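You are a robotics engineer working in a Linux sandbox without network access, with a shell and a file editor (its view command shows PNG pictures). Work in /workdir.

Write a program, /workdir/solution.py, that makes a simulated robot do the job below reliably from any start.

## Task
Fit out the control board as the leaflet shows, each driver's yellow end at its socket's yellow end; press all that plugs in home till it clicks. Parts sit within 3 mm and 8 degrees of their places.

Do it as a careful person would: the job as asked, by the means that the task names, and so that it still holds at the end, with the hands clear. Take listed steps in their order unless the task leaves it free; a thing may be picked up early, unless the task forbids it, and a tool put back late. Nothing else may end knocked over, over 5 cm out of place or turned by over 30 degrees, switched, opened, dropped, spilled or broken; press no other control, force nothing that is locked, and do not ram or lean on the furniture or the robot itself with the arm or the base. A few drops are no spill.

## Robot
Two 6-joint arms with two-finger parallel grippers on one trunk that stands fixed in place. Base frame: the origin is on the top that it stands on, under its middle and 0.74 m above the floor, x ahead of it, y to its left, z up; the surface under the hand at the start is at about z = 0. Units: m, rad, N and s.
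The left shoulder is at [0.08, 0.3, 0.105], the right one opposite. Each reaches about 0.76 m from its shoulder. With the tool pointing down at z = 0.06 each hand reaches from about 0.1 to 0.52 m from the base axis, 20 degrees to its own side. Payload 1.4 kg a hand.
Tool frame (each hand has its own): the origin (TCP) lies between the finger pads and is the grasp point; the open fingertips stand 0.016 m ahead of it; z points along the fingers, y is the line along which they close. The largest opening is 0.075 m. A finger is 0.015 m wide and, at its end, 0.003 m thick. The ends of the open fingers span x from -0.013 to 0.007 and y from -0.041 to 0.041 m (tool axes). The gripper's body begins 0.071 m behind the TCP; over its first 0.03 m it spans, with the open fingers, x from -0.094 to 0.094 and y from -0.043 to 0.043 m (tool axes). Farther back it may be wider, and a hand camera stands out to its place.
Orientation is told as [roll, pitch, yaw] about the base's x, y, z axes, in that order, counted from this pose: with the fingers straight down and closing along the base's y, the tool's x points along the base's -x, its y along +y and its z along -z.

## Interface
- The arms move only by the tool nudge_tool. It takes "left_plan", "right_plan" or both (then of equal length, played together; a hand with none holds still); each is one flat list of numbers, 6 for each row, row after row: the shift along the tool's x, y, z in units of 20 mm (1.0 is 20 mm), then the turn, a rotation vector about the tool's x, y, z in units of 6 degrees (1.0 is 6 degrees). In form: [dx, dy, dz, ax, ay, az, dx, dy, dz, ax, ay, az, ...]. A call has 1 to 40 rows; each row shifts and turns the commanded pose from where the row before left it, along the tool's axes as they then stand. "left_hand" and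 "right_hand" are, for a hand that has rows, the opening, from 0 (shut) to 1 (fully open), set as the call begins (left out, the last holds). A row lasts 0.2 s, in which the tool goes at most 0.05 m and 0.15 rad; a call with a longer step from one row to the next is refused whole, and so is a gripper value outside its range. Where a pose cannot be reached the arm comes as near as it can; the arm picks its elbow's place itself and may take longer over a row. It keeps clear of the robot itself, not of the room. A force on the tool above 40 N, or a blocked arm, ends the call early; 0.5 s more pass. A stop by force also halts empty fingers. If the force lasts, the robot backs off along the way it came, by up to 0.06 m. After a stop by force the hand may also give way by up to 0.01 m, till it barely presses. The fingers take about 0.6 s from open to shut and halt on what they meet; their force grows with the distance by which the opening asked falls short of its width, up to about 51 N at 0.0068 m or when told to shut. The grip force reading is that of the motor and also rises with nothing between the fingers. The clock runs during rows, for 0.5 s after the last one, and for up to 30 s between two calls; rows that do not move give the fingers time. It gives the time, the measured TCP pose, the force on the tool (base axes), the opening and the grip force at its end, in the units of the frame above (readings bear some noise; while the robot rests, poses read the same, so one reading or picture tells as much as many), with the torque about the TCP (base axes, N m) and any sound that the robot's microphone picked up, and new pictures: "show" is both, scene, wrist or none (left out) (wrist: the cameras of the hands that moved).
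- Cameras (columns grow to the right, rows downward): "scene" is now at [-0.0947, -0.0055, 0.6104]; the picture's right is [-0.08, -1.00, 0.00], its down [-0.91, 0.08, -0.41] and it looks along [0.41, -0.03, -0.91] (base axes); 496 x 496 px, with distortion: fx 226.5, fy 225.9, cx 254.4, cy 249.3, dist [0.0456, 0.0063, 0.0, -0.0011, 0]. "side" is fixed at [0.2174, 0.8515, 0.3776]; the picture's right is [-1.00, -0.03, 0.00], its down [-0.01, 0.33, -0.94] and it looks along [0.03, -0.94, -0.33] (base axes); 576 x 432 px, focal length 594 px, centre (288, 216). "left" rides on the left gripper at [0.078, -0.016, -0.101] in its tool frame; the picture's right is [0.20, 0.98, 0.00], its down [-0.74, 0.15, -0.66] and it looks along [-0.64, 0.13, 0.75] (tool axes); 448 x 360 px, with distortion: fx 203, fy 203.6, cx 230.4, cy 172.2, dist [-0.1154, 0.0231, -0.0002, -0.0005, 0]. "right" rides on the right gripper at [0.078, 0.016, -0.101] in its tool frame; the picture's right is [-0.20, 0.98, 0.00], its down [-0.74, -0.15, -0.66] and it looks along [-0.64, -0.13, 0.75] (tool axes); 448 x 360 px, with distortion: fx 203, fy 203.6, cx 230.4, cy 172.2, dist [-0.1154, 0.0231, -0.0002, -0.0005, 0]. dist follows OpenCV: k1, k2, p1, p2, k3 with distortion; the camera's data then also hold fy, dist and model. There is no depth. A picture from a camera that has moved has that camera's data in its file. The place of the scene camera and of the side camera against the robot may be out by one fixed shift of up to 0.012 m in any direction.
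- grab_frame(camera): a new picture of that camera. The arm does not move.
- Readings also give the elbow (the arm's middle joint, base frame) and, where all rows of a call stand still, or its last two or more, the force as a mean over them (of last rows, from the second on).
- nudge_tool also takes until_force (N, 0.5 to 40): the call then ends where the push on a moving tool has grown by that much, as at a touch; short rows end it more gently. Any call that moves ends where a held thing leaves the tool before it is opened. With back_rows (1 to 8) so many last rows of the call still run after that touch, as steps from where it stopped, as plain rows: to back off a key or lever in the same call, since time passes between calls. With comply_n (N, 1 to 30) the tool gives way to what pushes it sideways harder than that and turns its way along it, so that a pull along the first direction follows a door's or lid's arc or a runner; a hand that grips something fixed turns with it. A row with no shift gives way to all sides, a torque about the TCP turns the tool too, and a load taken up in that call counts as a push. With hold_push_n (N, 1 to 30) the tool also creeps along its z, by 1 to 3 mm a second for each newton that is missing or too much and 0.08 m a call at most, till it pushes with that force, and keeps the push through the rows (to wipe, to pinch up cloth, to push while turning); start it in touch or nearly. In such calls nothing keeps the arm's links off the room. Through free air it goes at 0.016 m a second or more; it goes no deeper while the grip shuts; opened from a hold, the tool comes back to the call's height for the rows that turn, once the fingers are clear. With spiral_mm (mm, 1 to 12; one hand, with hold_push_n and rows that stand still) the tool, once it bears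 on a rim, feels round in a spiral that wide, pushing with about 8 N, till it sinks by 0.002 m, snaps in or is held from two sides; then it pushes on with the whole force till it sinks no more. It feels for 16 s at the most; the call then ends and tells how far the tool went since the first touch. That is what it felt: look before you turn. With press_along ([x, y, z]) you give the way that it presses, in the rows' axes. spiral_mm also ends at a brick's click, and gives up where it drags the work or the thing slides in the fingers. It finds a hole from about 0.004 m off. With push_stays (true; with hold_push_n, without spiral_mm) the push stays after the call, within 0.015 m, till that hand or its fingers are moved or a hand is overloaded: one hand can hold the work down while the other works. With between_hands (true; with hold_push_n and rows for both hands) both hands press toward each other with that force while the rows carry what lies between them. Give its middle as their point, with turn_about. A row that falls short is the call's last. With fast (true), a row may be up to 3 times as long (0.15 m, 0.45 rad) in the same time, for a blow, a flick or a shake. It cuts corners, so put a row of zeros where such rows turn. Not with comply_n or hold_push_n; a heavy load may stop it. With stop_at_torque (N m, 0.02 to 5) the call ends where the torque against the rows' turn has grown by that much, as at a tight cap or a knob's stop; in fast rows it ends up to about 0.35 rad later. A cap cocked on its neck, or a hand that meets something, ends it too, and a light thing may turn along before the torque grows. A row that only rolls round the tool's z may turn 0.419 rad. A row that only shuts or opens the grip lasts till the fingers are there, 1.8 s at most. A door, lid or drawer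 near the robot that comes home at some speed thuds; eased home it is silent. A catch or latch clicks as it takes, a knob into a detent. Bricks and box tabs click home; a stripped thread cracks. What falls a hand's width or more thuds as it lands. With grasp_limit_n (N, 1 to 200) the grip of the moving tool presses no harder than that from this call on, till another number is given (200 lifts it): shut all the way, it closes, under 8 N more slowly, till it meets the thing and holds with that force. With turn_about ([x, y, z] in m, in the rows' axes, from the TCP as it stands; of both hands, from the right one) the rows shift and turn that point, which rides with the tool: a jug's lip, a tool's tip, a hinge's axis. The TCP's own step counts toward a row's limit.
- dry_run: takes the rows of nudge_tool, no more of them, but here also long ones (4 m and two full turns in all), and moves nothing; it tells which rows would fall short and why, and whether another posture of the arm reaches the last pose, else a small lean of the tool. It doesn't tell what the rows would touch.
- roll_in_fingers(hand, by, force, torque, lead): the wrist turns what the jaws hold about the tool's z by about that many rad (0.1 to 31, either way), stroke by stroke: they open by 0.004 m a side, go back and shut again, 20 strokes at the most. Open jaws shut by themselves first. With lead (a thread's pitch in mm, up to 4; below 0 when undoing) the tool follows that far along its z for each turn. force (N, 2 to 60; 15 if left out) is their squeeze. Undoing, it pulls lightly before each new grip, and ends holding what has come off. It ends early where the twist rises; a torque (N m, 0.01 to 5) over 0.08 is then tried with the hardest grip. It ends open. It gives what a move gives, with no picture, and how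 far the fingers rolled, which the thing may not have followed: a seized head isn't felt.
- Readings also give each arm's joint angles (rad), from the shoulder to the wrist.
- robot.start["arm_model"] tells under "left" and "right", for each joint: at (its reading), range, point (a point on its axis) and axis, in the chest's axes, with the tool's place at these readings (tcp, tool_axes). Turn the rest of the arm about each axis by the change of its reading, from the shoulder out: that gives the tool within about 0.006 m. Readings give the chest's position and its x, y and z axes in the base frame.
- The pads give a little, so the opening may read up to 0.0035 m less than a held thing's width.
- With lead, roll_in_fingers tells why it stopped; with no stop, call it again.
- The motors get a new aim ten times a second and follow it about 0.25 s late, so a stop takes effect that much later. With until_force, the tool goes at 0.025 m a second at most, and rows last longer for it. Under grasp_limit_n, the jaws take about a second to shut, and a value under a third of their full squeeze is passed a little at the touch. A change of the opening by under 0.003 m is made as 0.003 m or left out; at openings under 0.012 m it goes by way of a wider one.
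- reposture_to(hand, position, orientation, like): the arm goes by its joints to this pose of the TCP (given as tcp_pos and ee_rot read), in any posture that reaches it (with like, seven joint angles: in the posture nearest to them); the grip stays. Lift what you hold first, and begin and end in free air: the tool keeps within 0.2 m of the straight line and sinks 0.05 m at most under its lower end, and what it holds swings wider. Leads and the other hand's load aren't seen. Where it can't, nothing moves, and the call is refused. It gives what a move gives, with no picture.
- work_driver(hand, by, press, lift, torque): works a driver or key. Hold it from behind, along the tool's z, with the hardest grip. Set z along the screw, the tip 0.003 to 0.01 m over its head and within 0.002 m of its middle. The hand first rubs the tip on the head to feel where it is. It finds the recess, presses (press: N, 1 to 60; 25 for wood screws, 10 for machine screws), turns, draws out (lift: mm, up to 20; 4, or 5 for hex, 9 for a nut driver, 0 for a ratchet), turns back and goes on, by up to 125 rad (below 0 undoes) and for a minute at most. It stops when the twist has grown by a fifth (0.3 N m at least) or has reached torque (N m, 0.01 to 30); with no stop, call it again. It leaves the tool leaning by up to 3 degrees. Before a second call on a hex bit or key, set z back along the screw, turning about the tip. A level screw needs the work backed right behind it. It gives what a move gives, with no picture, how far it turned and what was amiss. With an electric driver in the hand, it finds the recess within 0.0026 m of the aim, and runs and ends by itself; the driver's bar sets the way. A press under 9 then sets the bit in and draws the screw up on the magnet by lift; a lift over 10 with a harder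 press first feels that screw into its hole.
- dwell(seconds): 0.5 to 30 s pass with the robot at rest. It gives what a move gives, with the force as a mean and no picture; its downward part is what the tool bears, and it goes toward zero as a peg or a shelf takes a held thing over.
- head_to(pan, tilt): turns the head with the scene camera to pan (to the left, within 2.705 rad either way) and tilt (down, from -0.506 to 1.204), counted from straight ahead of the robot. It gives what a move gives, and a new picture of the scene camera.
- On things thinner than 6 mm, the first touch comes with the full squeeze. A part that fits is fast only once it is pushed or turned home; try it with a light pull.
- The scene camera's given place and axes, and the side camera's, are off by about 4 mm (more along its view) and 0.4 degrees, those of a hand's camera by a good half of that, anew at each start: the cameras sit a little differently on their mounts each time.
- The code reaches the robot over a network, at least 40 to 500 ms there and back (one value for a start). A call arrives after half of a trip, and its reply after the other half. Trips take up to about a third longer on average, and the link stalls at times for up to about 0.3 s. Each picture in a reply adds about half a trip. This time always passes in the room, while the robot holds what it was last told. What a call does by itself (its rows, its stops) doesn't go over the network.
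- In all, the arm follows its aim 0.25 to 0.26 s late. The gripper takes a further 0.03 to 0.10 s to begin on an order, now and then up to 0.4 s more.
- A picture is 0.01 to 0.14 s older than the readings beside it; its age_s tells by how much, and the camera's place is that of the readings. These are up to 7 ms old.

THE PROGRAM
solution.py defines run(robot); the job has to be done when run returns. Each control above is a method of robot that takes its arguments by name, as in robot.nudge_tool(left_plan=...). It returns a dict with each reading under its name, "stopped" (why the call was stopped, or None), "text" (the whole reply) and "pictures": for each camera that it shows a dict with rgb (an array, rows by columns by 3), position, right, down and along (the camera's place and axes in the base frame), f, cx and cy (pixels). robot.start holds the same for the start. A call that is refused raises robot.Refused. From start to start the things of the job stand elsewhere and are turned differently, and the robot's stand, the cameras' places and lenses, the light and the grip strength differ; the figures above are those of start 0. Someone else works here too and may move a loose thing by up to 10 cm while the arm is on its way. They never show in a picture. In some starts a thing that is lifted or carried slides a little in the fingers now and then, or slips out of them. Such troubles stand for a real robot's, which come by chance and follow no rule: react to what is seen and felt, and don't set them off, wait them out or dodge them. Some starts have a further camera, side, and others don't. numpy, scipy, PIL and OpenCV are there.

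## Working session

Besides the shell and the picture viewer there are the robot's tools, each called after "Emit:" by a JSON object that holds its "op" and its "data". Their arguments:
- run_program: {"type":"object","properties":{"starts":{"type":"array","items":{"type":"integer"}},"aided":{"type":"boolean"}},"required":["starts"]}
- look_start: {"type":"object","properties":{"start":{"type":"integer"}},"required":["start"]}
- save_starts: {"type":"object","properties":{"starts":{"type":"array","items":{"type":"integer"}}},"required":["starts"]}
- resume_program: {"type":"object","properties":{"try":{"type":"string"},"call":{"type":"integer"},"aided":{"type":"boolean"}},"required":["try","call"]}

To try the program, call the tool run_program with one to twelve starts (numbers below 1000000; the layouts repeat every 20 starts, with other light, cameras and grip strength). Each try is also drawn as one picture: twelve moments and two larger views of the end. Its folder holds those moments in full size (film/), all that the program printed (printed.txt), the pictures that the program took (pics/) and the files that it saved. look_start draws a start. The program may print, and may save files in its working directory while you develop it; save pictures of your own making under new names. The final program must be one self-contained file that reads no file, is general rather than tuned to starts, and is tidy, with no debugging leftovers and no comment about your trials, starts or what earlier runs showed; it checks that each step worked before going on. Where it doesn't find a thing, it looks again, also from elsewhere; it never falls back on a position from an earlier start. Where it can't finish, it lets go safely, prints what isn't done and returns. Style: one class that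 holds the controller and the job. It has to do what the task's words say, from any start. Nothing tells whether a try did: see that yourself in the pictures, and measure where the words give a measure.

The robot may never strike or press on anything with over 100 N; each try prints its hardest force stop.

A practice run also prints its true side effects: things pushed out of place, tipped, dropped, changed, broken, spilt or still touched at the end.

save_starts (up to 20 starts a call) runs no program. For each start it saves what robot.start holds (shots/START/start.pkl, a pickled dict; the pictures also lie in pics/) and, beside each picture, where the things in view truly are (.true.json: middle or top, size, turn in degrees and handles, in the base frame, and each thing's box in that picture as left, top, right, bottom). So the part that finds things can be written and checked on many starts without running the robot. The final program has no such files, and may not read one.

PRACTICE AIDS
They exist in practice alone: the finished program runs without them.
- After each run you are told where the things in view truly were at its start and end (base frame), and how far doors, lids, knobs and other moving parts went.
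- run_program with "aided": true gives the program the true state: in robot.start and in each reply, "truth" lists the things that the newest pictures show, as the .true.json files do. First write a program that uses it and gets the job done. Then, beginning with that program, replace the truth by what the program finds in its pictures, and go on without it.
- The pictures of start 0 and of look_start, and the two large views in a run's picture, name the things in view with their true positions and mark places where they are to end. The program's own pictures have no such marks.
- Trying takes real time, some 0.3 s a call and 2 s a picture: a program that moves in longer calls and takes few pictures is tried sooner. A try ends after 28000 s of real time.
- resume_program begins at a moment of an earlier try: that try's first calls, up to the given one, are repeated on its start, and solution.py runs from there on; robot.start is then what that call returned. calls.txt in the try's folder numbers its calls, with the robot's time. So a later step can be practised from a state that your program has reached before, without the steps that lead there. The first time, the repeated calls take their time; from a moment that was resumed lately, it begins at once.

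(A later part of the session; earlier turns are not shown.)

Emit:
{"op": "run_program", "data": {"starts": [140,144,145,150,151,155,158,159,146,153,157,152]}}

```text
start 140: the program ran to its end; ended at 1740 s after 1171 calls; force stops 0; side effects: none; picture: runs/028_start140/film.png
truly, at the start (base frame, m): control board middle [0.248, -0.03, 0.03], turned 163.0 degrees; fan bridge middle [0.382, -0.28, 0.029], turned -72.0 degrees; axis driver module middle [0.199, 0.319, 0.017], turned 88.0 degrees; axis driver module middle [0.347, 0.221, 0.017], turned -110.0 degrees; axis driver module middle [0.188, 0.164, 0.017], turned 136.0 degrees; axis driver module middle [0.232, 0.29, 0.017], turned 90.0 degrees; extruder driver module middle [0.35, 0.343, 0.017], turned -101.0 degrees; blade fuse middle [0.222, -0.245, 0.011], turned 73.0 degrees; blade fuse middle [0.296, -0.297, 0.011], turned 169.0 degrees; blade fuse middle [0.228, -0.191, 0.011], turned -109.0 degrees; bed relay middle [0.405, 0.246, 0.023], turned 2.0 degrees; radio card middle [0.348, 0.187, 0.033], turned -95.0 degrees; memory stick middle [0.237, -0.385, 0.02], turned -90.0 degrees; parts board middle [0.295, -0.305, 0.01], turned -90.0 degrees; parts board middle [0.293, 0.248, 0.01], turned -95.0 degrees; leaflet middle [0.565, -0.043, 0.133], turned -91.0 degrees
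truly, at the end (base frame, m): control board middle [0.252, -0.027, 0.03], turned 161.0 degrees; fan bridge middle [0.243, -0.052, 0.066], turned -19.0 degrees; axis driver module middle [0.209, -0.04, 0.056], turned 161.0 degrees; axis driver module middle [0.277, -0.063, 0.056], turned 161.0 degrees; axis driver module middle [0.243, -0.052, 0.056], turned 161.0 degrees; axis driver module middle [0.311, -0.075, 0.057], turned 161.0 degrees; extruder driver module middle [0.176, -0.028, 0.057], turned 161.0 degrees; blade fuse middle [0.349, -0.015, 0.056], turned -18.0 degrees; blade fuse middle [0.319, -0.005, 0.056], turned 161.0 degrees; blade fuse middle [0.288, 0.006, 0.056], turned -20.0 degrees; bed relay middle [0.245, 0.021, 0.062], turned 160.0 degrees; radio card middle [0.198, 0.038, 0.065], turned 161.0 degrees; memory stick middle [0.199, 0.099, 0.022], turned 163.0 degrees; parts board middle [0.295, -0.305, 0.01], turned -90.0 degrees; parts board middle [0.293, 0.248, 0.01], turned -95.0 degrees
the left hand is held off the fuse
the stick sits askew in the fingers
All parts are fitted.

start 144: the program ran to its end; ended at 2213 s after 1215 calls; force stops 0; side effects: none; picture: runs/028_start144/film.png
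truly, at the start (base frame, m): control board middle [0.236, 0.016, 0.03], turned -7.0 degrees; fan bridge middle [0.357, -0.262, 0.029], turned -89.0 degrees; axis driver module middle [0.125, 0.368, 0.008], turned 17.0 degrees; axis driver module middle [0.409, 0.281, 0.017], turned -121.0 degrees; axis driver module middle [0.356, 0.408, 0.017], turned -79.0 degrees; axis driver module middle [0.226, 0.406, 0.017], turned -37.0 degrees; extruder driver module middle [0.348, 0.2, 0.016], turned -76.0 degrees; blade fuse middle [0.176, -0.218, 0.007], turned 171.0 degrees; blade fuse middle [0.427, -0.168, 0.007], turned 0.0 degrees; blade fuse middle [0.275, -0.219, 0.011], turned 176.0 degrees; bed relay middle [0.229, 0.269, 0.023], turned 112.0 degrees; radio card middle [0.36, 0.251, 0.033], turned -88.0 degrees; memory stick middle [0.246, -0.343, 0.02], turned -89.0 degrees; parts board middle [0.298, 0.304, 0.01], turned -88.0 degrees; parts board middle [0.302, -0.263, 0.01], turned -89.0 degrees; leaflet middle [0.574, 0.045, 0.133], turned -90.0 degrees
truly, at the end (base frame, m): control board middle [0.234, 0.014, 0.03], turned -8.0 degrees; fan bridge middle [0.237, 0.04, 0.066], turned 172.0 degrees; axis driver module middle [0.273, 0.035, 0.056], turned -8.0 degrees; axis driver module middle [0.166, 0.049, 0.056], turned -8.0 degrees; axis driver module middle [0.202, 0.044, 0.056], turned -8.0 degrees; axis driver module middle [0.238, 0.039, 0.056], turned -8.0 degrees; extruder driver module middle [0.309, 0.03, 0.056], turned -8.0 degrees; blade fuse middle [0.141, -0.017, 0.056], turned 172.0 degrees; blade fuse middle [0.173, -0.021, 0.056], turned -9.0 degrees; blade fuse middle [0.204, -0.026, 0.056], turned -7.0 degrees; bed relay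 middle [0.25, -0.032, 0.062], turned -8.0 degrees; radio card middle [0.3, -0.038, 0.065], turned 174.0 degrees; memory stick middle [0.31, -0.099, 0.022], turned -6.0 degrees; parts board middle [0.298, 0.304, 0.01], turned -88.0 degrees; parts board middle [0.302, -0.263, 0.01], turned -89.0 degrees
the left hand is held off the driver
the left hand is held off the driver
the right hand is held off the driver
the left hand is held off the fuse
the fuse is not where it was
the fuse sits askew in the fingers
the right hand has missed the fuse
the right hand has missed the fuse
All parts are fitted.

start 145: the program ran to its end; ended at 1420 s after 955 calls; force stops 0; side effects: none; picture: runs/028_start145/film.png
truly, at the start (base frame, m): control board middle [0.302, 0.039, 0.03], turned 109.0 degrees; fan bridge middle [0.453, -0.35, 0.02], turned 78.0 degrees; axis driver module middle [0.233, 0.43, 0.011], turned 97.0 degrees; axis driver module middle [0.215, 0.326, 0.01], turned 158.0 degrees; axis driver module middle [0.459, 0.275, 0.017], turned -97.0 degrees; axis driver module middle [0.309, 0.294, 0.017], turned -164.0 degrees; extruder driver module middle [0.242, 0.231, 0.017], turned -60.0 degrees; blade fuse middle [0.342, -0.174, 0.011], turned 105.0 degrees; blade fuse middle [0.236, -0.248, 0.011], turned 11.0 degrees; blade fuse middle [0.244, -0.208, 0.011], turned -20.0 degrees; bed relay middle [0.392, 0.387, 0.023], turned 144.0 degrees; radio card middle [0.405, 0.25, 0.033], turned -90.0 degrees; memory stick middle [0.286, -0.343, 0.02], turned -88.0 degrees; parts board middle [0.345, 0.305, 0.01], turned -90.0 degrees; parts board middle [0.341, -0.261, 0.01], turned -88.0 degrees; leaflet middle [0.623,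 0.045, 0.133], turned -92.0 degrees
truly, at the end (base frame, m): control board middle [0.374, 0.025, 0.03], turned 107.0 degrees; fan bridge middle [0.349, 0.017, 0.066], turned 107.0 degrees; axis driver module middle [0.37, -0.051, 0.055], turned 107.0 degrees; axis driver module middle [0.36, -0.017, 0.056], turned 107.0 degrees; axis driver module middle [0.349, 0.017, 0.056], turned 107.0 degrees; axis driver module middle [0.339, 0.052, 0.056], turned 107.0 degrees; extruder driver module middle [0.328, 0.086, 0.055], turned 107.0 degrees; blade fuse middle [0.441, -0.047, 0.056], turned -73.0 degrees; blade fuse middle [0.422, 0.014, 0.056], turned 108.0 degrees; bed relay middle [0.409, 0.058, 0.062], turned 107.0 degrees; radio card middle [0.394, 0.106, 0.065], turned -72.0 degrees; memory stick middle [0.445, 0.14, 0.022], turned -73.0 degrees; parts board middle [0.346, 0.304, 0.01], turned -90.0 degrees; parts board middle [0.341, -0.261, 0.01], turned -88.0 degrees
the control board has been moved
the right hand is held off the driver
the left hand is held off the fuse
All parts are fitted.

start 150: the program ran to its end; ended at 1626 s after 998 calls; force stops 0; side effects: none; picture: runs/028_start150/film.png
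truly, at the start (base frame, m): control board middle [0.365, -0.015, 0.03], turned -90.0 degrees; fan bridge middle [0.371, -0.183, 0.025], turned 179.0 degrees; axis driver module middle [0.215, 0.338, 0.013], turned 120.0 degrees; axis driver module middle [0.237, 0.159, 0.017], turned -177.0 degrees; axis driver module middle [0.357, 0.352, 0.017], turned -58.0 degrees; axis driver module middle [0.483, 0.186, 0.01], turned -23.0 degrees; extruder driver module middle [0.373, 0.272, 0.017], turned -22.0 degrees; blade fuse middle [0.267, -0.252, 0.011], turned -54.0 degrees; blade fuse middle [0.359, -0.269, 0.011], turned -172.0 degrees; blade fuse middle [0.319, -0.242, 0.011], turned -149.0 degrees; bed relay middle [0.359, 0.203, 0.023], turned -75.0 degrees; radio card middle [0.405, 0.2, 0.033], turned -90.0 degrees; memory stick middle [0.287, -0.385, 0.02], turned -90.0 degrees; parts board middle [0.345, 0.255, 0.01], turned -90.0 degrees; parts board middle [0.345, -0.305, 0.01], turned -90.0 degrees; leaflet middle [0.62, -0.009, 0.133], turned -89.0 degrees
truly, at the end (base frame, m): control board middle [0.365, -0.015, 0.03], turned -90.0 degrees; fan bridge middle [0.391, -0.015, 0.066], turned -90.0 degrees; axis driver module middle [0.391, 0.021, 0.056], turned -90.0 degrees; axis driver module middle [0.39, -0.015, 0.056], turned -90.0 degrees; axis driver module middle [0.39, -0.051, 0.056], turned -90.0 degrees; axis driver module middle [0.391, 0.057, 0.056], turned -90.0 degrees; extruder driver module middle [0.39, -0.087, 0.056], turned -90.0 degrees; blade fuse middle [0.322, 0.041, 0.056], turned -90.0 degrees; blade fuse middle [0.322, 0.009, 0.056], turned -91.0 degrees; bed relay middle [0.322, -0.037, 0.062], turned 89.0 degrees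; radio card middle [0.321, -0.087, 0.065], turned -90.0 degrees; memory stick middle [0.263, -0.105, 0.022], turned 90.0 degrees; parts board middle [0.345, -0.305, 0.01], turned -90.0 degrees; parts board middle [0.345, 0.255, 0.01], turned -90.0 degrees
the left hand is held off the fuse
the right hand has missed the radio
the left hand is held off the stick
All parts are fitted.

start 151: the program ran to its end; ended at 2116 s after 1377 calls; force stops 1, the hardest at 40 N; side effects: none; picture: runs/028_start151/film.png
truly, at the start (base frame, m): control board middle [0.386, -0.077, 0.03], turned -179.0 degrees; fan bridge middle [0.481, -0.446, 0.025], turned 89.0 degrees; axis driver module middle [0.283, 0.353, 0.008], turned -10.0 degrees; axis driver module middle [0.493, 0.18, 0.017], turned -35.0 degrees; axis driver module middle [0.48, 0.082, 0.01], turned -71.0 degrees; axis driver module middle [0.538, 0.148, 0.011], turned 19.0 degrees; extruder driver module middle [0.323, 0.163, 0.017], turned 39.0 degrees; blade fuse middle [0.289, -0.271, 0.009], turned 176.0 degrees; blade fuse middle [0.471, -0.275, 0.011], turned 73.0 degrees; blade fuse middle [0.27, -0.21, 0.002], turned 113.0 degrees; bed relay middle [0.437, 0.298, 0.023], turned 102.0 degrees; radio card middle [0.457, 0.147, 0.033], turned -84.0 degrees; memory stick middle [0.34, -0.468, 0.02], turned -95.0 degrees; parts board middle [0.392, 0.196, 0.01], turned -84.0 degrees; parts board middle [0.404, -0.393, 0.01], turned -95.0 degrees; leaflet middle [0.667, -0.074, 0.133], turned -90.0 degrees
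truly, at the end (base frame, m): control board middle [0.387, -0.075, 0.03], turned 180.0 degrees; fan bridge middle [0.387, -0.102, 0.066], turned 180.0 degrees; axis driver module middle [0.423, -0.102, 0.056], turned 180.0 degrees; axis driver module middle [0.459, -0.102, 0.056], turned 180.0 degrees; axis driver module middle [0.351, -0.101, 0.056], turned -180.0 degrees; axis driver module middle [0.387, -0.102, 0.056], turned 180.0 degrees; extruder driver module middle [0.315, -0.102, 0.056], turned 180.0 degrees; blade fuse middle [0.475, -0.033, 0.056], turned 0.0 degrees; blade fuse middle [0.443, -0.032, 0.056], turned -179.0 degrees; blade fuse middle [0.411, -0.032, 0.056], turned -179.0 degrees; bed relay middle [0.365, -0.033, 0.062], turned 0.0 degrees; radio card middle [0.315, -0.032, 0.065], turned -179.0 degrees; memory stick middle [0.297, 0.026, 0.022], turned 0.0 degrees; parts board middle [0.406, -0.395, 0.01], turned -94.0 degrees; parts board middle [0.391, 0.196, 0.01], turned -84.0 degrees
the right hand is held off the driver
the right hand has missed the driver
the right hand is held off the fuse
the right hand has missed the fuse
the right hand has missed the fuse
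the right hand has missed the fuse
the right hand has missed the fuse
the right hand is held off the fuse
the left hand is held off the fuse
the left hand is held off the fuse
All parts are fitted.

start 155: the program ran to its end; ended at 2238 s after 1463 calls; force stops 0; side effects: none; picture: runs/028_start155/film.png
truly, at the start (base frame, m): control board middle [0.415, 0.035, 0.03], turned -90.0 degrees; fan bridge middle [0.498, -0.344, 0.025], turned -20.0 degrees; axis driver module middle [0.222, 0.375, 0.008], turned -94.0 degrees; axis driver module middle [0.46, 0.208, 0.017], turned -170.0 degrees; axis driver module middle [0.39, 0.212, 0.017], turned 132.0 degrees; axis driver module middle [0.453, 0.285, 0.017], turned -108.0 degrees; extruder driver module middle [0.393, 0.398, 0.017], turned 5.0 degrees; blade fuse middle [0.382, -0.119, 0.002], turned 150.0 degrees; blade fuse middle [0.401, -0.167, 0.011], turned 158.0 degrees; blade fuse middle [0.285, -0.231, 0.011], turned -126.0 degrees; bed relay middle [0.251, 0.269, 0.016], turned 158.0 degrees; radio card middle [0.449, 0.242, 0.033], turned -92.0 degrees; memory stick middle [0.336, -0.342, 0.02], turned -88.0 degrees; parts board middle [0.392, 0.299, 0.01], turned -92.0 degrees; parts board middle [0.392, -0.26, 0.01], turned -88.0 degrees; leaflet middle [0.664, 0.01, 0.133], turned -89.0 degrees
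truly, at the end (base frame, m): control board middle [0.414, 0.036, 0.03], turned -91.0 degrees; fan bridge middle [0.44, 0.036, 0.066], turned 89.0 degrees; axis driver module middle [0.44, 0.107, 0.056], turned -91.0 degrees; axis driver module middle [0.44, 0.035, 0.056], turned -91.0 degrees; axis driver module middle [0.44, 0.071, 0.056], turned -91.0 degrees; axis driver module middle [0.439, -0.001, 0.056], turned -91.0 degrees; extruder driver module middle [0.439, -0.037, 0.054], turned -91.0 degrees; blade fuse middle [0.371, 0.124, 0.056], turned -91.0 degrees; blade fuse middle [0.371, 0.092, 0.056], turned -90.0 degrees; blade fuse middle [0.371, 0.06, 0.056], turned 90.0 degrees; bed relay middle [0.37, 0.014, 0.062], turned 89.0 degrees; radio card middle [0.37, -0.036, 0.065], turned -90.0 degrees; memory stick middle [0.312, -0.053, 0.022], turned 88.0 degrees; parts board middle [0.391, 0.299, 0.01], turned -92.0 degrees; parts board middle [0.399, -0.256, 0.01], turned -89.0 degrees
the left hand is held off the driver
the right hand is held off the fuse
the left hand is held off the fuse
the left hand is held off the fuse
the left hand is held off the fuse
the left hand is held off the fuse
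the right hand is held off the fuse
the right hand is held off the fuse
the left hand is held off the fuse
the left hand is held off the fuse
the left hand is held off the fuse
All parts are fitted.

start 158: the program ran to its end; ended at 1732 s after 1069 calls; force stops 1, the hardest at 41 N; side effects: none; picture: runs/028_start158/film.png
truly, at the start (base frame, m): control board middle [0.427, 0.086, 0.03], turned -176.0 degrees; fan bridge middle [0.515, -0.214, 0.025], turned -24.0 degrees; axis driver module middle [0.246, 0.448, 0.008], turned -37.0 degrees; axis driver module middle [0.398, 0.318, 0.017], turned 42.0 degrees; axis driver module middle [0.46, 0.474, 0.011], turned 86.0 degrees; axis driver module middle [0.521, 0.341, 0.013], turned 0.0 degrees; extruder driver module middle [0.304, 0.229, 0.01], turned -95.0 degrees; blade fuse middle [0.283, -0.138, 0.011], turned 7.0 degrees; blade fuse middle [0.46, -0.115, 0.011], turned -27.0 degrees; blade fuse middle [0.305, -0.044, 0.002], turned 47.0 degrees; bed relay middle [0.377, 0.45, 0.023], turned 77.0 degrees; radio card middle [0.455, 0.3, 0.033], turned -90.0 degrees; memory stick middle [0.337, -0.285, 0.02], turned -90.0 degrees; parts board middle [0.395, 0.355, 0.01], turned -90.0 degrees; parts board middle [0.395, -0.205, 0.01], turned -90.0 degrees; leaflet middle [0.681, 0.109, 0.133], turned -90.0 degrees
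truly, at the end (base frame, m): control board middle [0.427, 0.087, 0.03], turned -177.0 degrees; fan bridge middle [0.429, 0.061, 0.066], turned 3.0 degrees; axis driver module middle [0.465, 0.063, 0.056], turned -177.0 degrees; axis driver module middle [0.429, 0.061, 0.056], turned -177.0 degrees; axis driver module middle [0.5, 0.065, 0.057], turned -177.0 degrees; axis driver module middle [0.393, 0.059, 0.056], turned -177.0 degrees; extruder driver module middle [0.357, 0.057, 0.056], turned -177.0 degrees; blade fuse middle [0.513, 0.135, 0.056], turned -177.0 degrees; blade fuse middle [0.481, 0.133, 0.056], turned -176.0 degrees; blade fuse middle [0.449, 0.131, 0.056], turned -176.0 degrees; bed relay middle [0.403, 0.129, 0.062], turned -176.0 degrees; radio card middle [0.353, 0.126, 0.065], turned -175.0 degrees; memory stick middle [0.332, 0.183, 0.022], turned 4.0 degrees; parts board middle [0.394, 0.354, 0.01], turned -91.0 degrees; parts board middle [0.395, -0.205, 0.01], turned -90.0 degrees
the left hand was stopped: stopped in row 5 (left hand): the force on the tool passed its limit at 41 N (the readings are from after the stop) (hand on the other arm); the commanded pose is now the measured one
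the left hand is held off the fuse
the left hand is held off the fuse
All parts are fitted.

start 159: the program ran to its end; ended at 1891 s after 1016 calls; force stops 0; side effects: none; picture: runs/028_start159/film.png
truly, at the start (base frame, m): control board middle [0.281, -0.071, 0.03], turned -36.0 degrees; fan bridge middle [0.392, -0.43, 0.025], turned -57.0 degrees; axis driver module middle [0.183, 0.334, 0.01], turned 98.0 degrees; axis driver module middle [0.247, 0.322, 0.012], turned 90.0 degrees; axis driver module middle [0.386, 0.303, 0.017], turned 149.0 degrees; axis driver module middle [0.184, 0.158, 0.017], turned 175.0 degrees; extruder driver module middle [0.398, 0.193, 0.017], turned 177.0 degrees; blade fuse middle [0.275, -0.328, 0.011], turned 21.0 degrees; blade fuse middle [0.302, -0.271, 0.011], turned -86.0 degrees; blade fuse middle [0.266, -0.28, 0.011], turned 120.0 degrees; bed relay middle [0.244, 0.111, 0.023], turned -87.0 degrees; radio card middle [0.355, 0.15, 0.033], turned -90.0 degrees; memory stick middle [0.237, -0.435, 0.02], turned -90.0 degrees; parts board middle [0.295, -0.355, 0.01], turned -90.0 degrees; parts board middle [0.295, 0.205, 0.01], turned -90.0 degrees; leaflet middle [0.573, -0.08, 0.133], turned -89.0 degrees
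truly, at the end (base frame, m): control board middle [0.278, -0.072, 0.03], turned -37.0 degrees; fan bridge middle [0.294, -0.051, 0.066], turned -37.0 degrees; axis driver module middle [0.323, -0.073, 0.056], turned -37.0 degrees; axis driver module middle [0.294, -0.051, 0.056], turned -37.0 degrees; axis driver module middle [0.265, -0.029, 0.056], turned -37.0 degrees; axis driver module middle [0.237, -0.008, 0.056], turned -38.0 degrees; extruder driver module middle [0.351, -0.095, 0.056], turned -37.0 degrees; blade fuse middle [0.183, -0.052, 0.056], turned -37.0 degrees; blade fuse middle [0.208, -0.072, 0.056], turned 143.0 degrees; blade fuse middle [0.233, -0.091, 0.056], turned -37.0 degrees; bed relay middle [0.269, -0.12, 0.062], turned -38.0 degrees; radio card middle [0.309, -0.15, 0.065], turned -38.0 degrees; memory stick middle [0.288, -0.207, 0.022], turned -37.0 degrees; parts board middle [0.295, -0.355, 0.01], turned -90.0 degrees; parts board middle [0.295, 0.205, 0.01], turned -90.0 degrees; leaflet middle [0.573, -0.08, 0.133], turned -89.0 degrees
All parts are fitted.

start 146: the program ran to its end; ended at 2110 s after 1183 calls; force stops 0; side effects: none; picture: runs/028_start146/film.png
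truly, at the start (base frame, m): control board middle [0.298, 0.109, 0.03], turned -18.0 degrees; fan bridge middle [0.411, -0.214, 0.025], turned -84.0 degrees; axis driver module middle [0.182, 0.49, 0.011], turned 18.0 degrees; axis driver module middle [0.399, 0.312, 0.017], turned -75.0 degrees; axis driver module middle [0.303, 0.276, 0.017], turned 160.0 degrees; axis driver module middle [0.183, 0.34, 0.017], turned -48.0 degrees; extruder driver module middle [0.267, 0.301, 0.017], turned -85.0 degrees; blade fuse middle [0.161, -0.181, 0.002], turned -129.0 degrees; blade fuse middle [0.269, -0.238, 0.011], turned -115.0 degrees; blade fuse middle [0.298, -0.058, 0.002], turned 41.0 degrees; bed relay middle [0.364, 0.362, 0.023], turned 7.0 degrees; radio card middle [0.355, 0.3, 0.033], turned -90.0 degrees; memory stick middle [0.237, -0.285, 0.02], turned -90.0 degrees; parts board middle [0.295, 0.355, 0.01], turned -90.0 degrees; parts board middle [0.295, -0.205, 0.01], turned -90.0 degrees; leaflet middle [0.568, 0.052, 0.133], turned -92.0 degrees
truly, at the end (base frame, m): control board middle [0.297, 0.108, 0.03], turned -19.0 degrees; fan bridge middle [0.305, 0.133, 0.066], turned -19.0 degrees; axis driver module middle [0.237, 0.156, 0.056], turned -19.0 degrees; axis driver module middle [0.271, 0.144, 0.056], turned -19.0 degrees; axis driver module middle [0.305, 0.132, 0.056], turned -19.0 degrees; axis driver module middle [0.339, 0.121, 0.056], turned -19.0 degrees; extruder driver module middle [0.373, 0.109, 0.056], turned -19.0 degrees; blade fuse middle [0.2, 0.096, 0.056], turned 162.0 degrees; blade fuse middle [0.23, 0.086, 0.056], turned 161.0 degrees; blade fuse middle [0.26, 0.075, 0.056], turned -19.0 degrees; bed relay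 middle [0.304, 0.06, 0.062], turned -18.0 degrees; radio card middle [0.351, 0.044, 0.065], turned -18.0 degrees; memory stick middle [0.35, -0.017, 0.021], turned -17.0 degrees; parts board middle [0.295, 0.355, 0.01], turned -90.0 degrees; parts board middle [0.295, -0.205, 0.01], turned -90.0 degrees
the left hand is held off the bridge
the left hand is held off the bridge
the left hand has missed the bridge
All parts are fitted.

start 153: the program ran to its end; ended at 2242 s after 1315 calls; force stops 0; side effects: none; picture: runs/028_start153/film.png
truly, at the start (base frame, m): control board middle [0.397, 0.116, 0.03], turned -166.0 degrees; fan bridge middle [0.515, -0.23, 0.029], turned -85.0 degrees; axis driver module middle [0.255, 0.361, 0.011], turned -162.0 degrees; axis driver module middle [0.471, 0.344, 0.017], turned 37.0 degrees; axis driver module middle [0.377, 0.321, 0.017], turned 10.0 degrees; axis driver module middle [0.423, 0.382, 0.017], turned -61.0 degrees; extruder driver module middle [0.381, 0.476, 0.011], turned 59.0 degrees; blade fuse middle [0.33, -0.104, 0.011], turned -55.0 degrees; blade fuse middle [0.461, -0.248, 0.011], turned 65.0 degrees; blade fuse middle [0.313, -0.053, 0.002], turned 155.0 degrees; bed relay middle [0.526, 0.437, 0.02], turned 0.0 degrees; radio card middle [0.455, 0.3, 0.033], turned -90.0 degrees; memory stick middle [0.349, -0.297, 0.02], turned -86.0 degrees; parts board middle [0.395, 0.355, 0.01], turned -90.0 degrees; parts board middle [0.401, -0.213, 0.01], turned -86.0 degrees; leaflet middle [0.676, 0.102, 0.133], turned -89.0 degrees
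truly, at the end (base frame, m): control board middle [0.398, 0.118, 0.03], turned -167.0 degrees; fan bridge middle [0.402, 0.094, 0.087], turned 13.0 degrees; axis driver module middle [0.474, 0.108, 0.056], turned -167.0 degrees; axis driver module middle [0.403, 0.093, 0.056], turned -167.0 degrees; axis driver module middle [0.438, 0.101, 0.056], turned -167.0 degrees; axis driver module middle [0.368, 0.084, 0.056], turned -167.0 degrees; extruder driver module middle [0.333, 0.077, 0.056], turned -167.0 degrees; blade fuse middle [0.474, 0.179, 0.056], turned 13.0 degrees; blade fuse middle [0.443, 0.172, 0.056], turned -167.0 degrees; blade fuse middle [0.411, 0.166, 0.056], turned 13.0 degrees; bed relay middle [0.367, 0.155, 0.062], turned 12.0 degrees; radio card middle [0.318, 0.144, 0.066], turned -168.0 degrees; memory stick middle [0.287, 0.197, 0.022], turned 13.0 degrees; parts board middle [0.395, 0.355, 0.01], turned -90.0 degrees; parts board middle [0.401, -0.213, 0.01], turned -86.0 degrees
the hands find no place to meet
the left hand finds no clear way
the left hand finds no clear way
the hands find no place to meet
the hands find no place to meet
the right hand has no room to take the bridge
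the hands find no place to meet
the bridge is held off its socket
All parts are fitted.

start 157: the program ran to its end; ended at 1888 s after 1225 calls; force stops 0; side effects: none; picture: runs/028_start157/film.png
truly, at the start (base frame, m): control board middle [0.315, -0.015, 0.03], turned -90.0 degrees; fan bridge middle [0.371, -0.397, 0.025], turned -121.0 degrees; axis driver module middle [0.143, 0.327, 0.008], turned 64.0 degrees; axis driver module middle [0.167, 0.14, 0.011], turned -136.0 degrees; axis driver module middle [0.339, 0.339, 0.017], turned 138.0 degrees; axis driver module middle [0.381, 0.341, 0.017], turned -149.0 degrees; extruder driver module middle [0.256, 0.277, 0.017], turned -133.0 degrees; blade fuse middle [0.17, -0.166, 0.002], turned -103.0 degrees; blade fuse middle [0.271, -0.383, 0.011], turned 170.0 degrees; blade fuse middle [0.25, -0.216, 0.011], turned -138.0 degrees; bed relay middle [0.453, 0.216, 0.017], turned -15.0 degrees; radio card middle [0.355, 0.2, 0.033], turned -90.0 degrees; memory stick middle [0.233, -0.413, 0.02], turned -96.0 degrees; parts board middle [0.295, 0.255, 0.01], turned -90.0 degrees; parts board middle [0.3, -0.34, 0.01], turned -96.0 degrees; leaflet middle [0.577, -0.034, 0.133], turned -89.0 degrees
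truly, at the end (base frame, m): control board middle [0.315, -0.015, 0.03], turned -90.0 degrees; fan bridge middle [0.341, -0.015, 0.066], turned 90.0 degrees; axis driver module middle [0.341, -0.051, 0.056], turned -90.0 degrees; axis driver module middle [0.341, 0.021, 0.056], turned -90.0 degrees; axis driver module middle [0.341, -0.015, 0.056], turned -90.0 degrees; extruder driver module middle [0.341, -0.087, 0.056], turned -90.0 degrees; blade fuse middle [0.272, 0.073, 0.056], turned -90.0 degrees; blade fuse middle [0.272, 0.041, 0.056], turned -89.0 degrees; blade fuse middle [0.272, 0.009, 0.056], turned 90.0 degrees; bed relay middle [0.272, -0.037, 0.062], turned -91.0 degrees; radio card middle [0.271, -0.087, 0.065], turned -90.0 degrees; memory stick middle [0.214, -0.105, 0.022], turned 90.0 degrees; parts board middle [0.3, -0.34, 0.01], turned -96.0 degrees; parts board middle [0.295, 0.255, 0.01], turned -90.0 degrees
the right hand has missed the fuse
the right hand has missed the fuse
the right hand has missed the fuse
the right hand is held off the fuse
the right hand has missed the fuse
All parts are fitted.

start 152: the program ran to its end; ended at 2041 s after 1256 calls; force stops 0; side effects: none; picture: runs/028_start152/film.png
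truly, at the start (base frame, m): control board middle [0.338, -0.081, 0.03], turned 89.0 degrees; fan bridge middle [0.428, -0.411, 0.029], turned 110.0 degrees; axis driver module middle [0.256, 0.229, 0.017], turned 78.0 degrees; axis driver module middle [0.273, 0.318, 0.008], turned -40.0 degrees; axis driver module middle [0.218, 0.144, 0.011], turned -161.0 degrees; axis driver module middle [0.385, 0.208, 0.017], turned 138.0 degrees; extruder driver module middle [0.345, 0.299, 0.017], turned 133.0 degrees; blade fuse middle [0.223, -0.323, 0.002], turned -155.0 degrees; blade fuse middle [0.319, -0.373, 0.011], turned -123.0 degrees; blade fuse middle [0.335, -0.267, 0.011], turned -178.0 degrees; bed relay middle [0.446, 0.306, 0.023], turned 65.0 degrees; radio card middle [0.408, 0.151, 0.033], turned -87.0 degrees; memory stick middle [0.298, -0.441, 0.02], turned -96.0 degrees; parts board middle [0.364, -0.367, 0.01], turned -96.0 degrees; parts board middle [0.346, 0.203, 0.01], turned -87.0 degrees; leaflet middle [0.619, -0.073, 0.133], turned -90.0 degrees
truly, at the end (base frame, m): control board middle [0.338, -0.081, 0.03], turned 89.0 degrees; fan bridge middle [0.312, -0.081, 0.066], turned 89.0 degrees; axis driver module middle [0.311, -0.117, 0.055], turned 89.0 degrees; axis driver module middle [0.313, -0.045, 0.056], turned 89.0 degrees; axis driver module middle [0.311, -0.153, 0.056], turned 89.0 degrees; axis driver module middle [0.312, -0.081, 0.055], turned 89.0 degrees; extruder driver module middle [0.313, -0.009, 0.056], turned 89.0 degrees; blade fuse middle [0.379, -0.17, 0.056], turned -91.0 degrees; blade fuse middle [0.38, -0.138, 0.056], turned -90.0 degrees; blade fuse middle [0.381, -0.106, 0.056], turned -91.0 degrees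; bed relay middle [0.381, -0.059, 0.063], turned -92.0 degrees; radio card middle [0.382, -0.01, 0.065], turned -90.0 degrees; memory stick middle [0.441, 0.007, 0.022], turned 89.0 degrees; parts board middle [0.364, -0.367, 0.01], turned -96.0 degrees; parts board middle [0.346, 0.203, 0.01], turned -87.0 degrees
the right hand is held off the fuse
the right hand has missed the fuse
the right hand has missed the fuse
the right hand has missed the fuse
the right hand has missed the fuse
the bridge has slipped out of the fingers
All parts are fitted.
```

View /workdir/runs/028_start153/film.png

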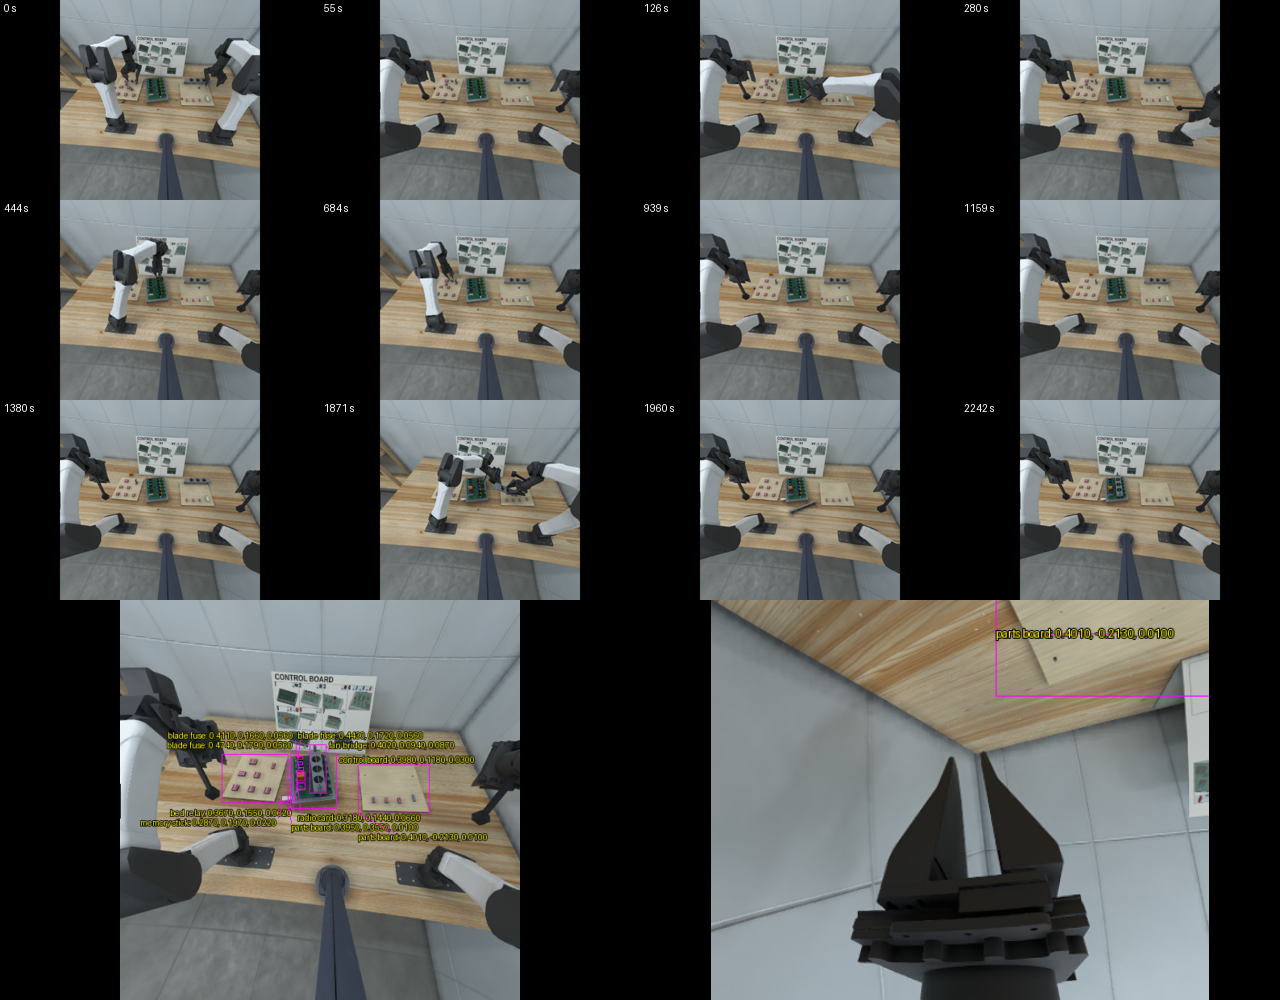

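```bash
cd /workdir/runs/028_start153; ls; ls film; ls pics | tail -12; tail -60 calls.txt | cut -c1-260
```

```text
calls.txt
film
film.png
pics
printed.txt
solution.py
00_0s.png
01_55s.png
02_126s.png
03_280s.png
04_444s.png
05_684s.png
06_939s.png
07_1159s.png
08_1380s.png
09_1871s.png
10_1960s.png
11_2242s.png
952_left.json
952_left.png
957_left.json
957_left.png
964_left.json
964_left.png
965_right.json
965_right.png
968_left.json
968_left.png
971_left.json
971_left.png
1256 2144.3 s nudge_tool
1257 2145.2 s nudge_tool
1258 2146.2 s nudge_tool
1259 2147.1 s nudge_tool
1260 2148.1 s nudge_tool
1261 2150.0 s nudge_tool
1262 2150.9 s nudge_tool
1263 2152.1 s nudge_tool
1264 2153.0 s nudge_tool
1265 2154.0 s nudge_tool
1266 2154.9 s nudge_tool
1267 2155.8 s nudge_tool
1268 2156.8 s nudge_tool
1269 2158.5 s nudge_tool
1270 2159.4 s nudge_tool
1271 2160.6 s nudge_tool
1272 2161.5 s nudge_tool
1273 2162.4 s nudge_tool
1274 2163.3 s nudge_tool
1275 2165.3 s nudge_tool
1276 2166.3 s nudge_tool
1277 2167.4 s nudge_tool
1278 2167.7 s grab_frame
1279 2177.0 s nudge_tool
1280 2178.0 s nudge_tool
1281 2178.9 s nudge_tool
1282 2181.8 s nudge_tool
1283 2182.7 s nudge_tool
1284 2183.7 s nudge_tool
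1285 2184.6 s nudge_tool
1286 2191.7 s nudge_tool
1287 2192.7 s nudge_tool
1288 2194.6 s nudge_tool
1289 2195.5 s nudge_tool
1290 2197.5 s nudge_tool
1291 2198.4 s nudge_tool
1292 2200.3 s nudge_tool
1293 2201.3 s nudge_tool
1294 2202.2 s nudge_tool
1295 2205.1 s nudge_tool
1296 2208.2 s nudge_tool
1297 2209.1 s nudge_tool
1298 2210.1 s nudge_tool
1299 2211.0 s nudge_tool
1300 2212.1 s nudge_tool
1301 2213.0 s nudge_tool
1302 2214.0 s nudge_tool
1303 2214.9 s nudge_tool
1304 2216.7 s nudge_tool
1305 2217.6 s nudge_tool
1306 2219.5 s nudge_tool
1307 2221.1 s nudge_tool
1308 2222.2 s nudge_tool
1309 2223.2 s nudge_tool
1310 2226.4 s nudge_tool
1311 2229.0 s nudge_tool
1312 2230.3 s nudge_tool
1313 2231.3 s nudge_tool
1314 2236.1 s nudge_tool
1315 2241.5 s nudge_tool
```

```bash
cd /workdir/runs/028_start153; ls pics/*.png | tail -16; python3 - <<'EOF'
import glob,cv2,numpy as np
f=sorted(glob.glob('pics/*.png'),key=lambda p:int(p.split('/')[1].split('_')[0]))[-12:]
ims=[]
for p in f:
    im=cv2.resize(cv2.imread(p),(448,360)); cv2.putText(im,p[5:],(5,15),0,0.5,(0,255,255),1); ims.append(im)
cv2.imwrite('/workdir/dev/m153.png',np.vstack([np.hstack(ims[k:k+4]) for k in (0,4,8)]))
EOF
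```

```text
pics/916_left.png
pics/918_right.png
pics/921_right.png
pics/926_right.png
pics/929_right.png
pics/937_right.png
pics/938_left.png
pics/941_right.png
pics/943_left.png
pics/946_left.png
pics/952_left.png
pics/957_left.png
pics/964_left.png
pics/965_right.png
pics/968_left.png
pics/971_left.png
```

View /workdir/dev/m153.png

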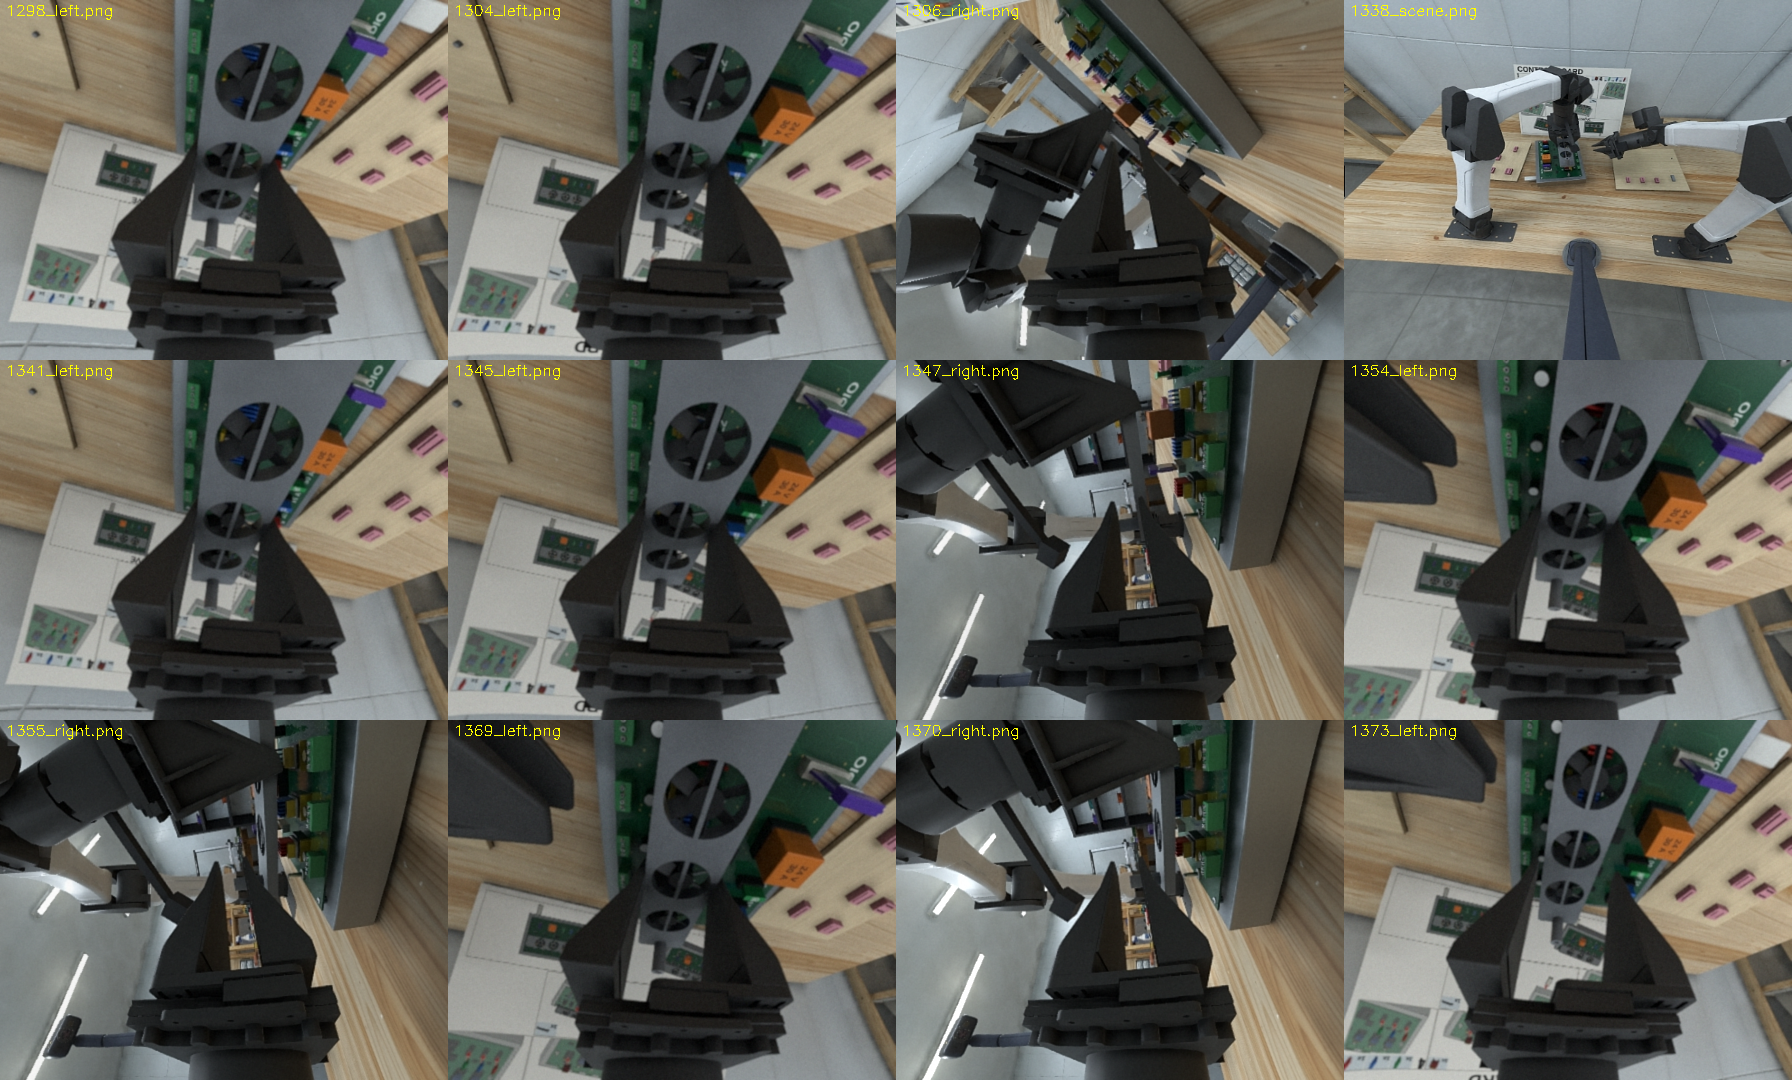

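```bash
cd /workdir/runs/028_start153; cat > /workdir/dev/mont.py <<'EOF'
import glob,cv2,numpy as np,sys
d,a,b,out=sys.argv[1],int(sys.argv[2]),int(sys.argv[3]),sys.argv[4]; cols=int(sys.argv[5]) if len(sys.argv)>5 else 6; w=1800//cols; h=w*360//448
f=[p for p in sorted(glob.glob(d+'/pics/*.png'),key=lambda p:int(p.split('/')[-1].split('_')[0])) if a<=int(p.split('/')[-1].split('_')[0])<=b]
ims=[]
for p in f:
    im=cv2.resize(cv2.imread(p),(w,h),interpolation=cv2.INTER_AREA); cv2.putText(im,p.split('/')[-1][:-4],(5,15),0,0.5,(0,255,255),1); ims.append(im)
while len(ims)%cols: ims.append(0*ims[0])
cv2.imwrite(out,np.vstack([np.hstack(ims[k:k+cols]) for k in range(0,len(ims),cols)])); print(len(f))
EOF
ls pics/*.png | sed 's/pics.//' | sort -n | tail -62 | tr '\n' ' '; python3 /workdir/dev/mont.py . 1150 1298 /workdir/dev/m153.png 7
```

```text
1108_right.png 1111_left.png 1113_right.png 1115_left.png 1118_right.png 1123_right.png 1155_right.png 1160_right.png 1165_right.png 1172_right.png 1174_right.png 1176_left.png 1178_scene.png 1181_right.png 1183_left.png 1185_scene.png 1188_right.png 1190_left.png 1193_left.png 1198_left.png 1203_left.png 1211_left.png 1212_right.png 1214_scene.png 1215_scene.png 1222_scene.png 1224_left.png 1226_left.png 1228_left.png 1230_left.png 1232_left.png 1235_right.png 1237_right.png 1239_right.png 1241_right.png 1243_right.png 1247_right.png 1248_scene.png 1251_right.png 1256_right.png 1261_right.png 1268_right.png 1269_scene.png 1271_right.png 1273_left.png 1276_left.png 1281_left.png 1286_left.png 1294_left.png 1295_right.png 1298_left.png 1304_left.png 1306_right.png 1338_scene.png 1341_left.png 1345_left.png 1347_right.png 1354_left.png 1355_right.png 1369_left.png 1370_right.png 1373_left.png 45
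```

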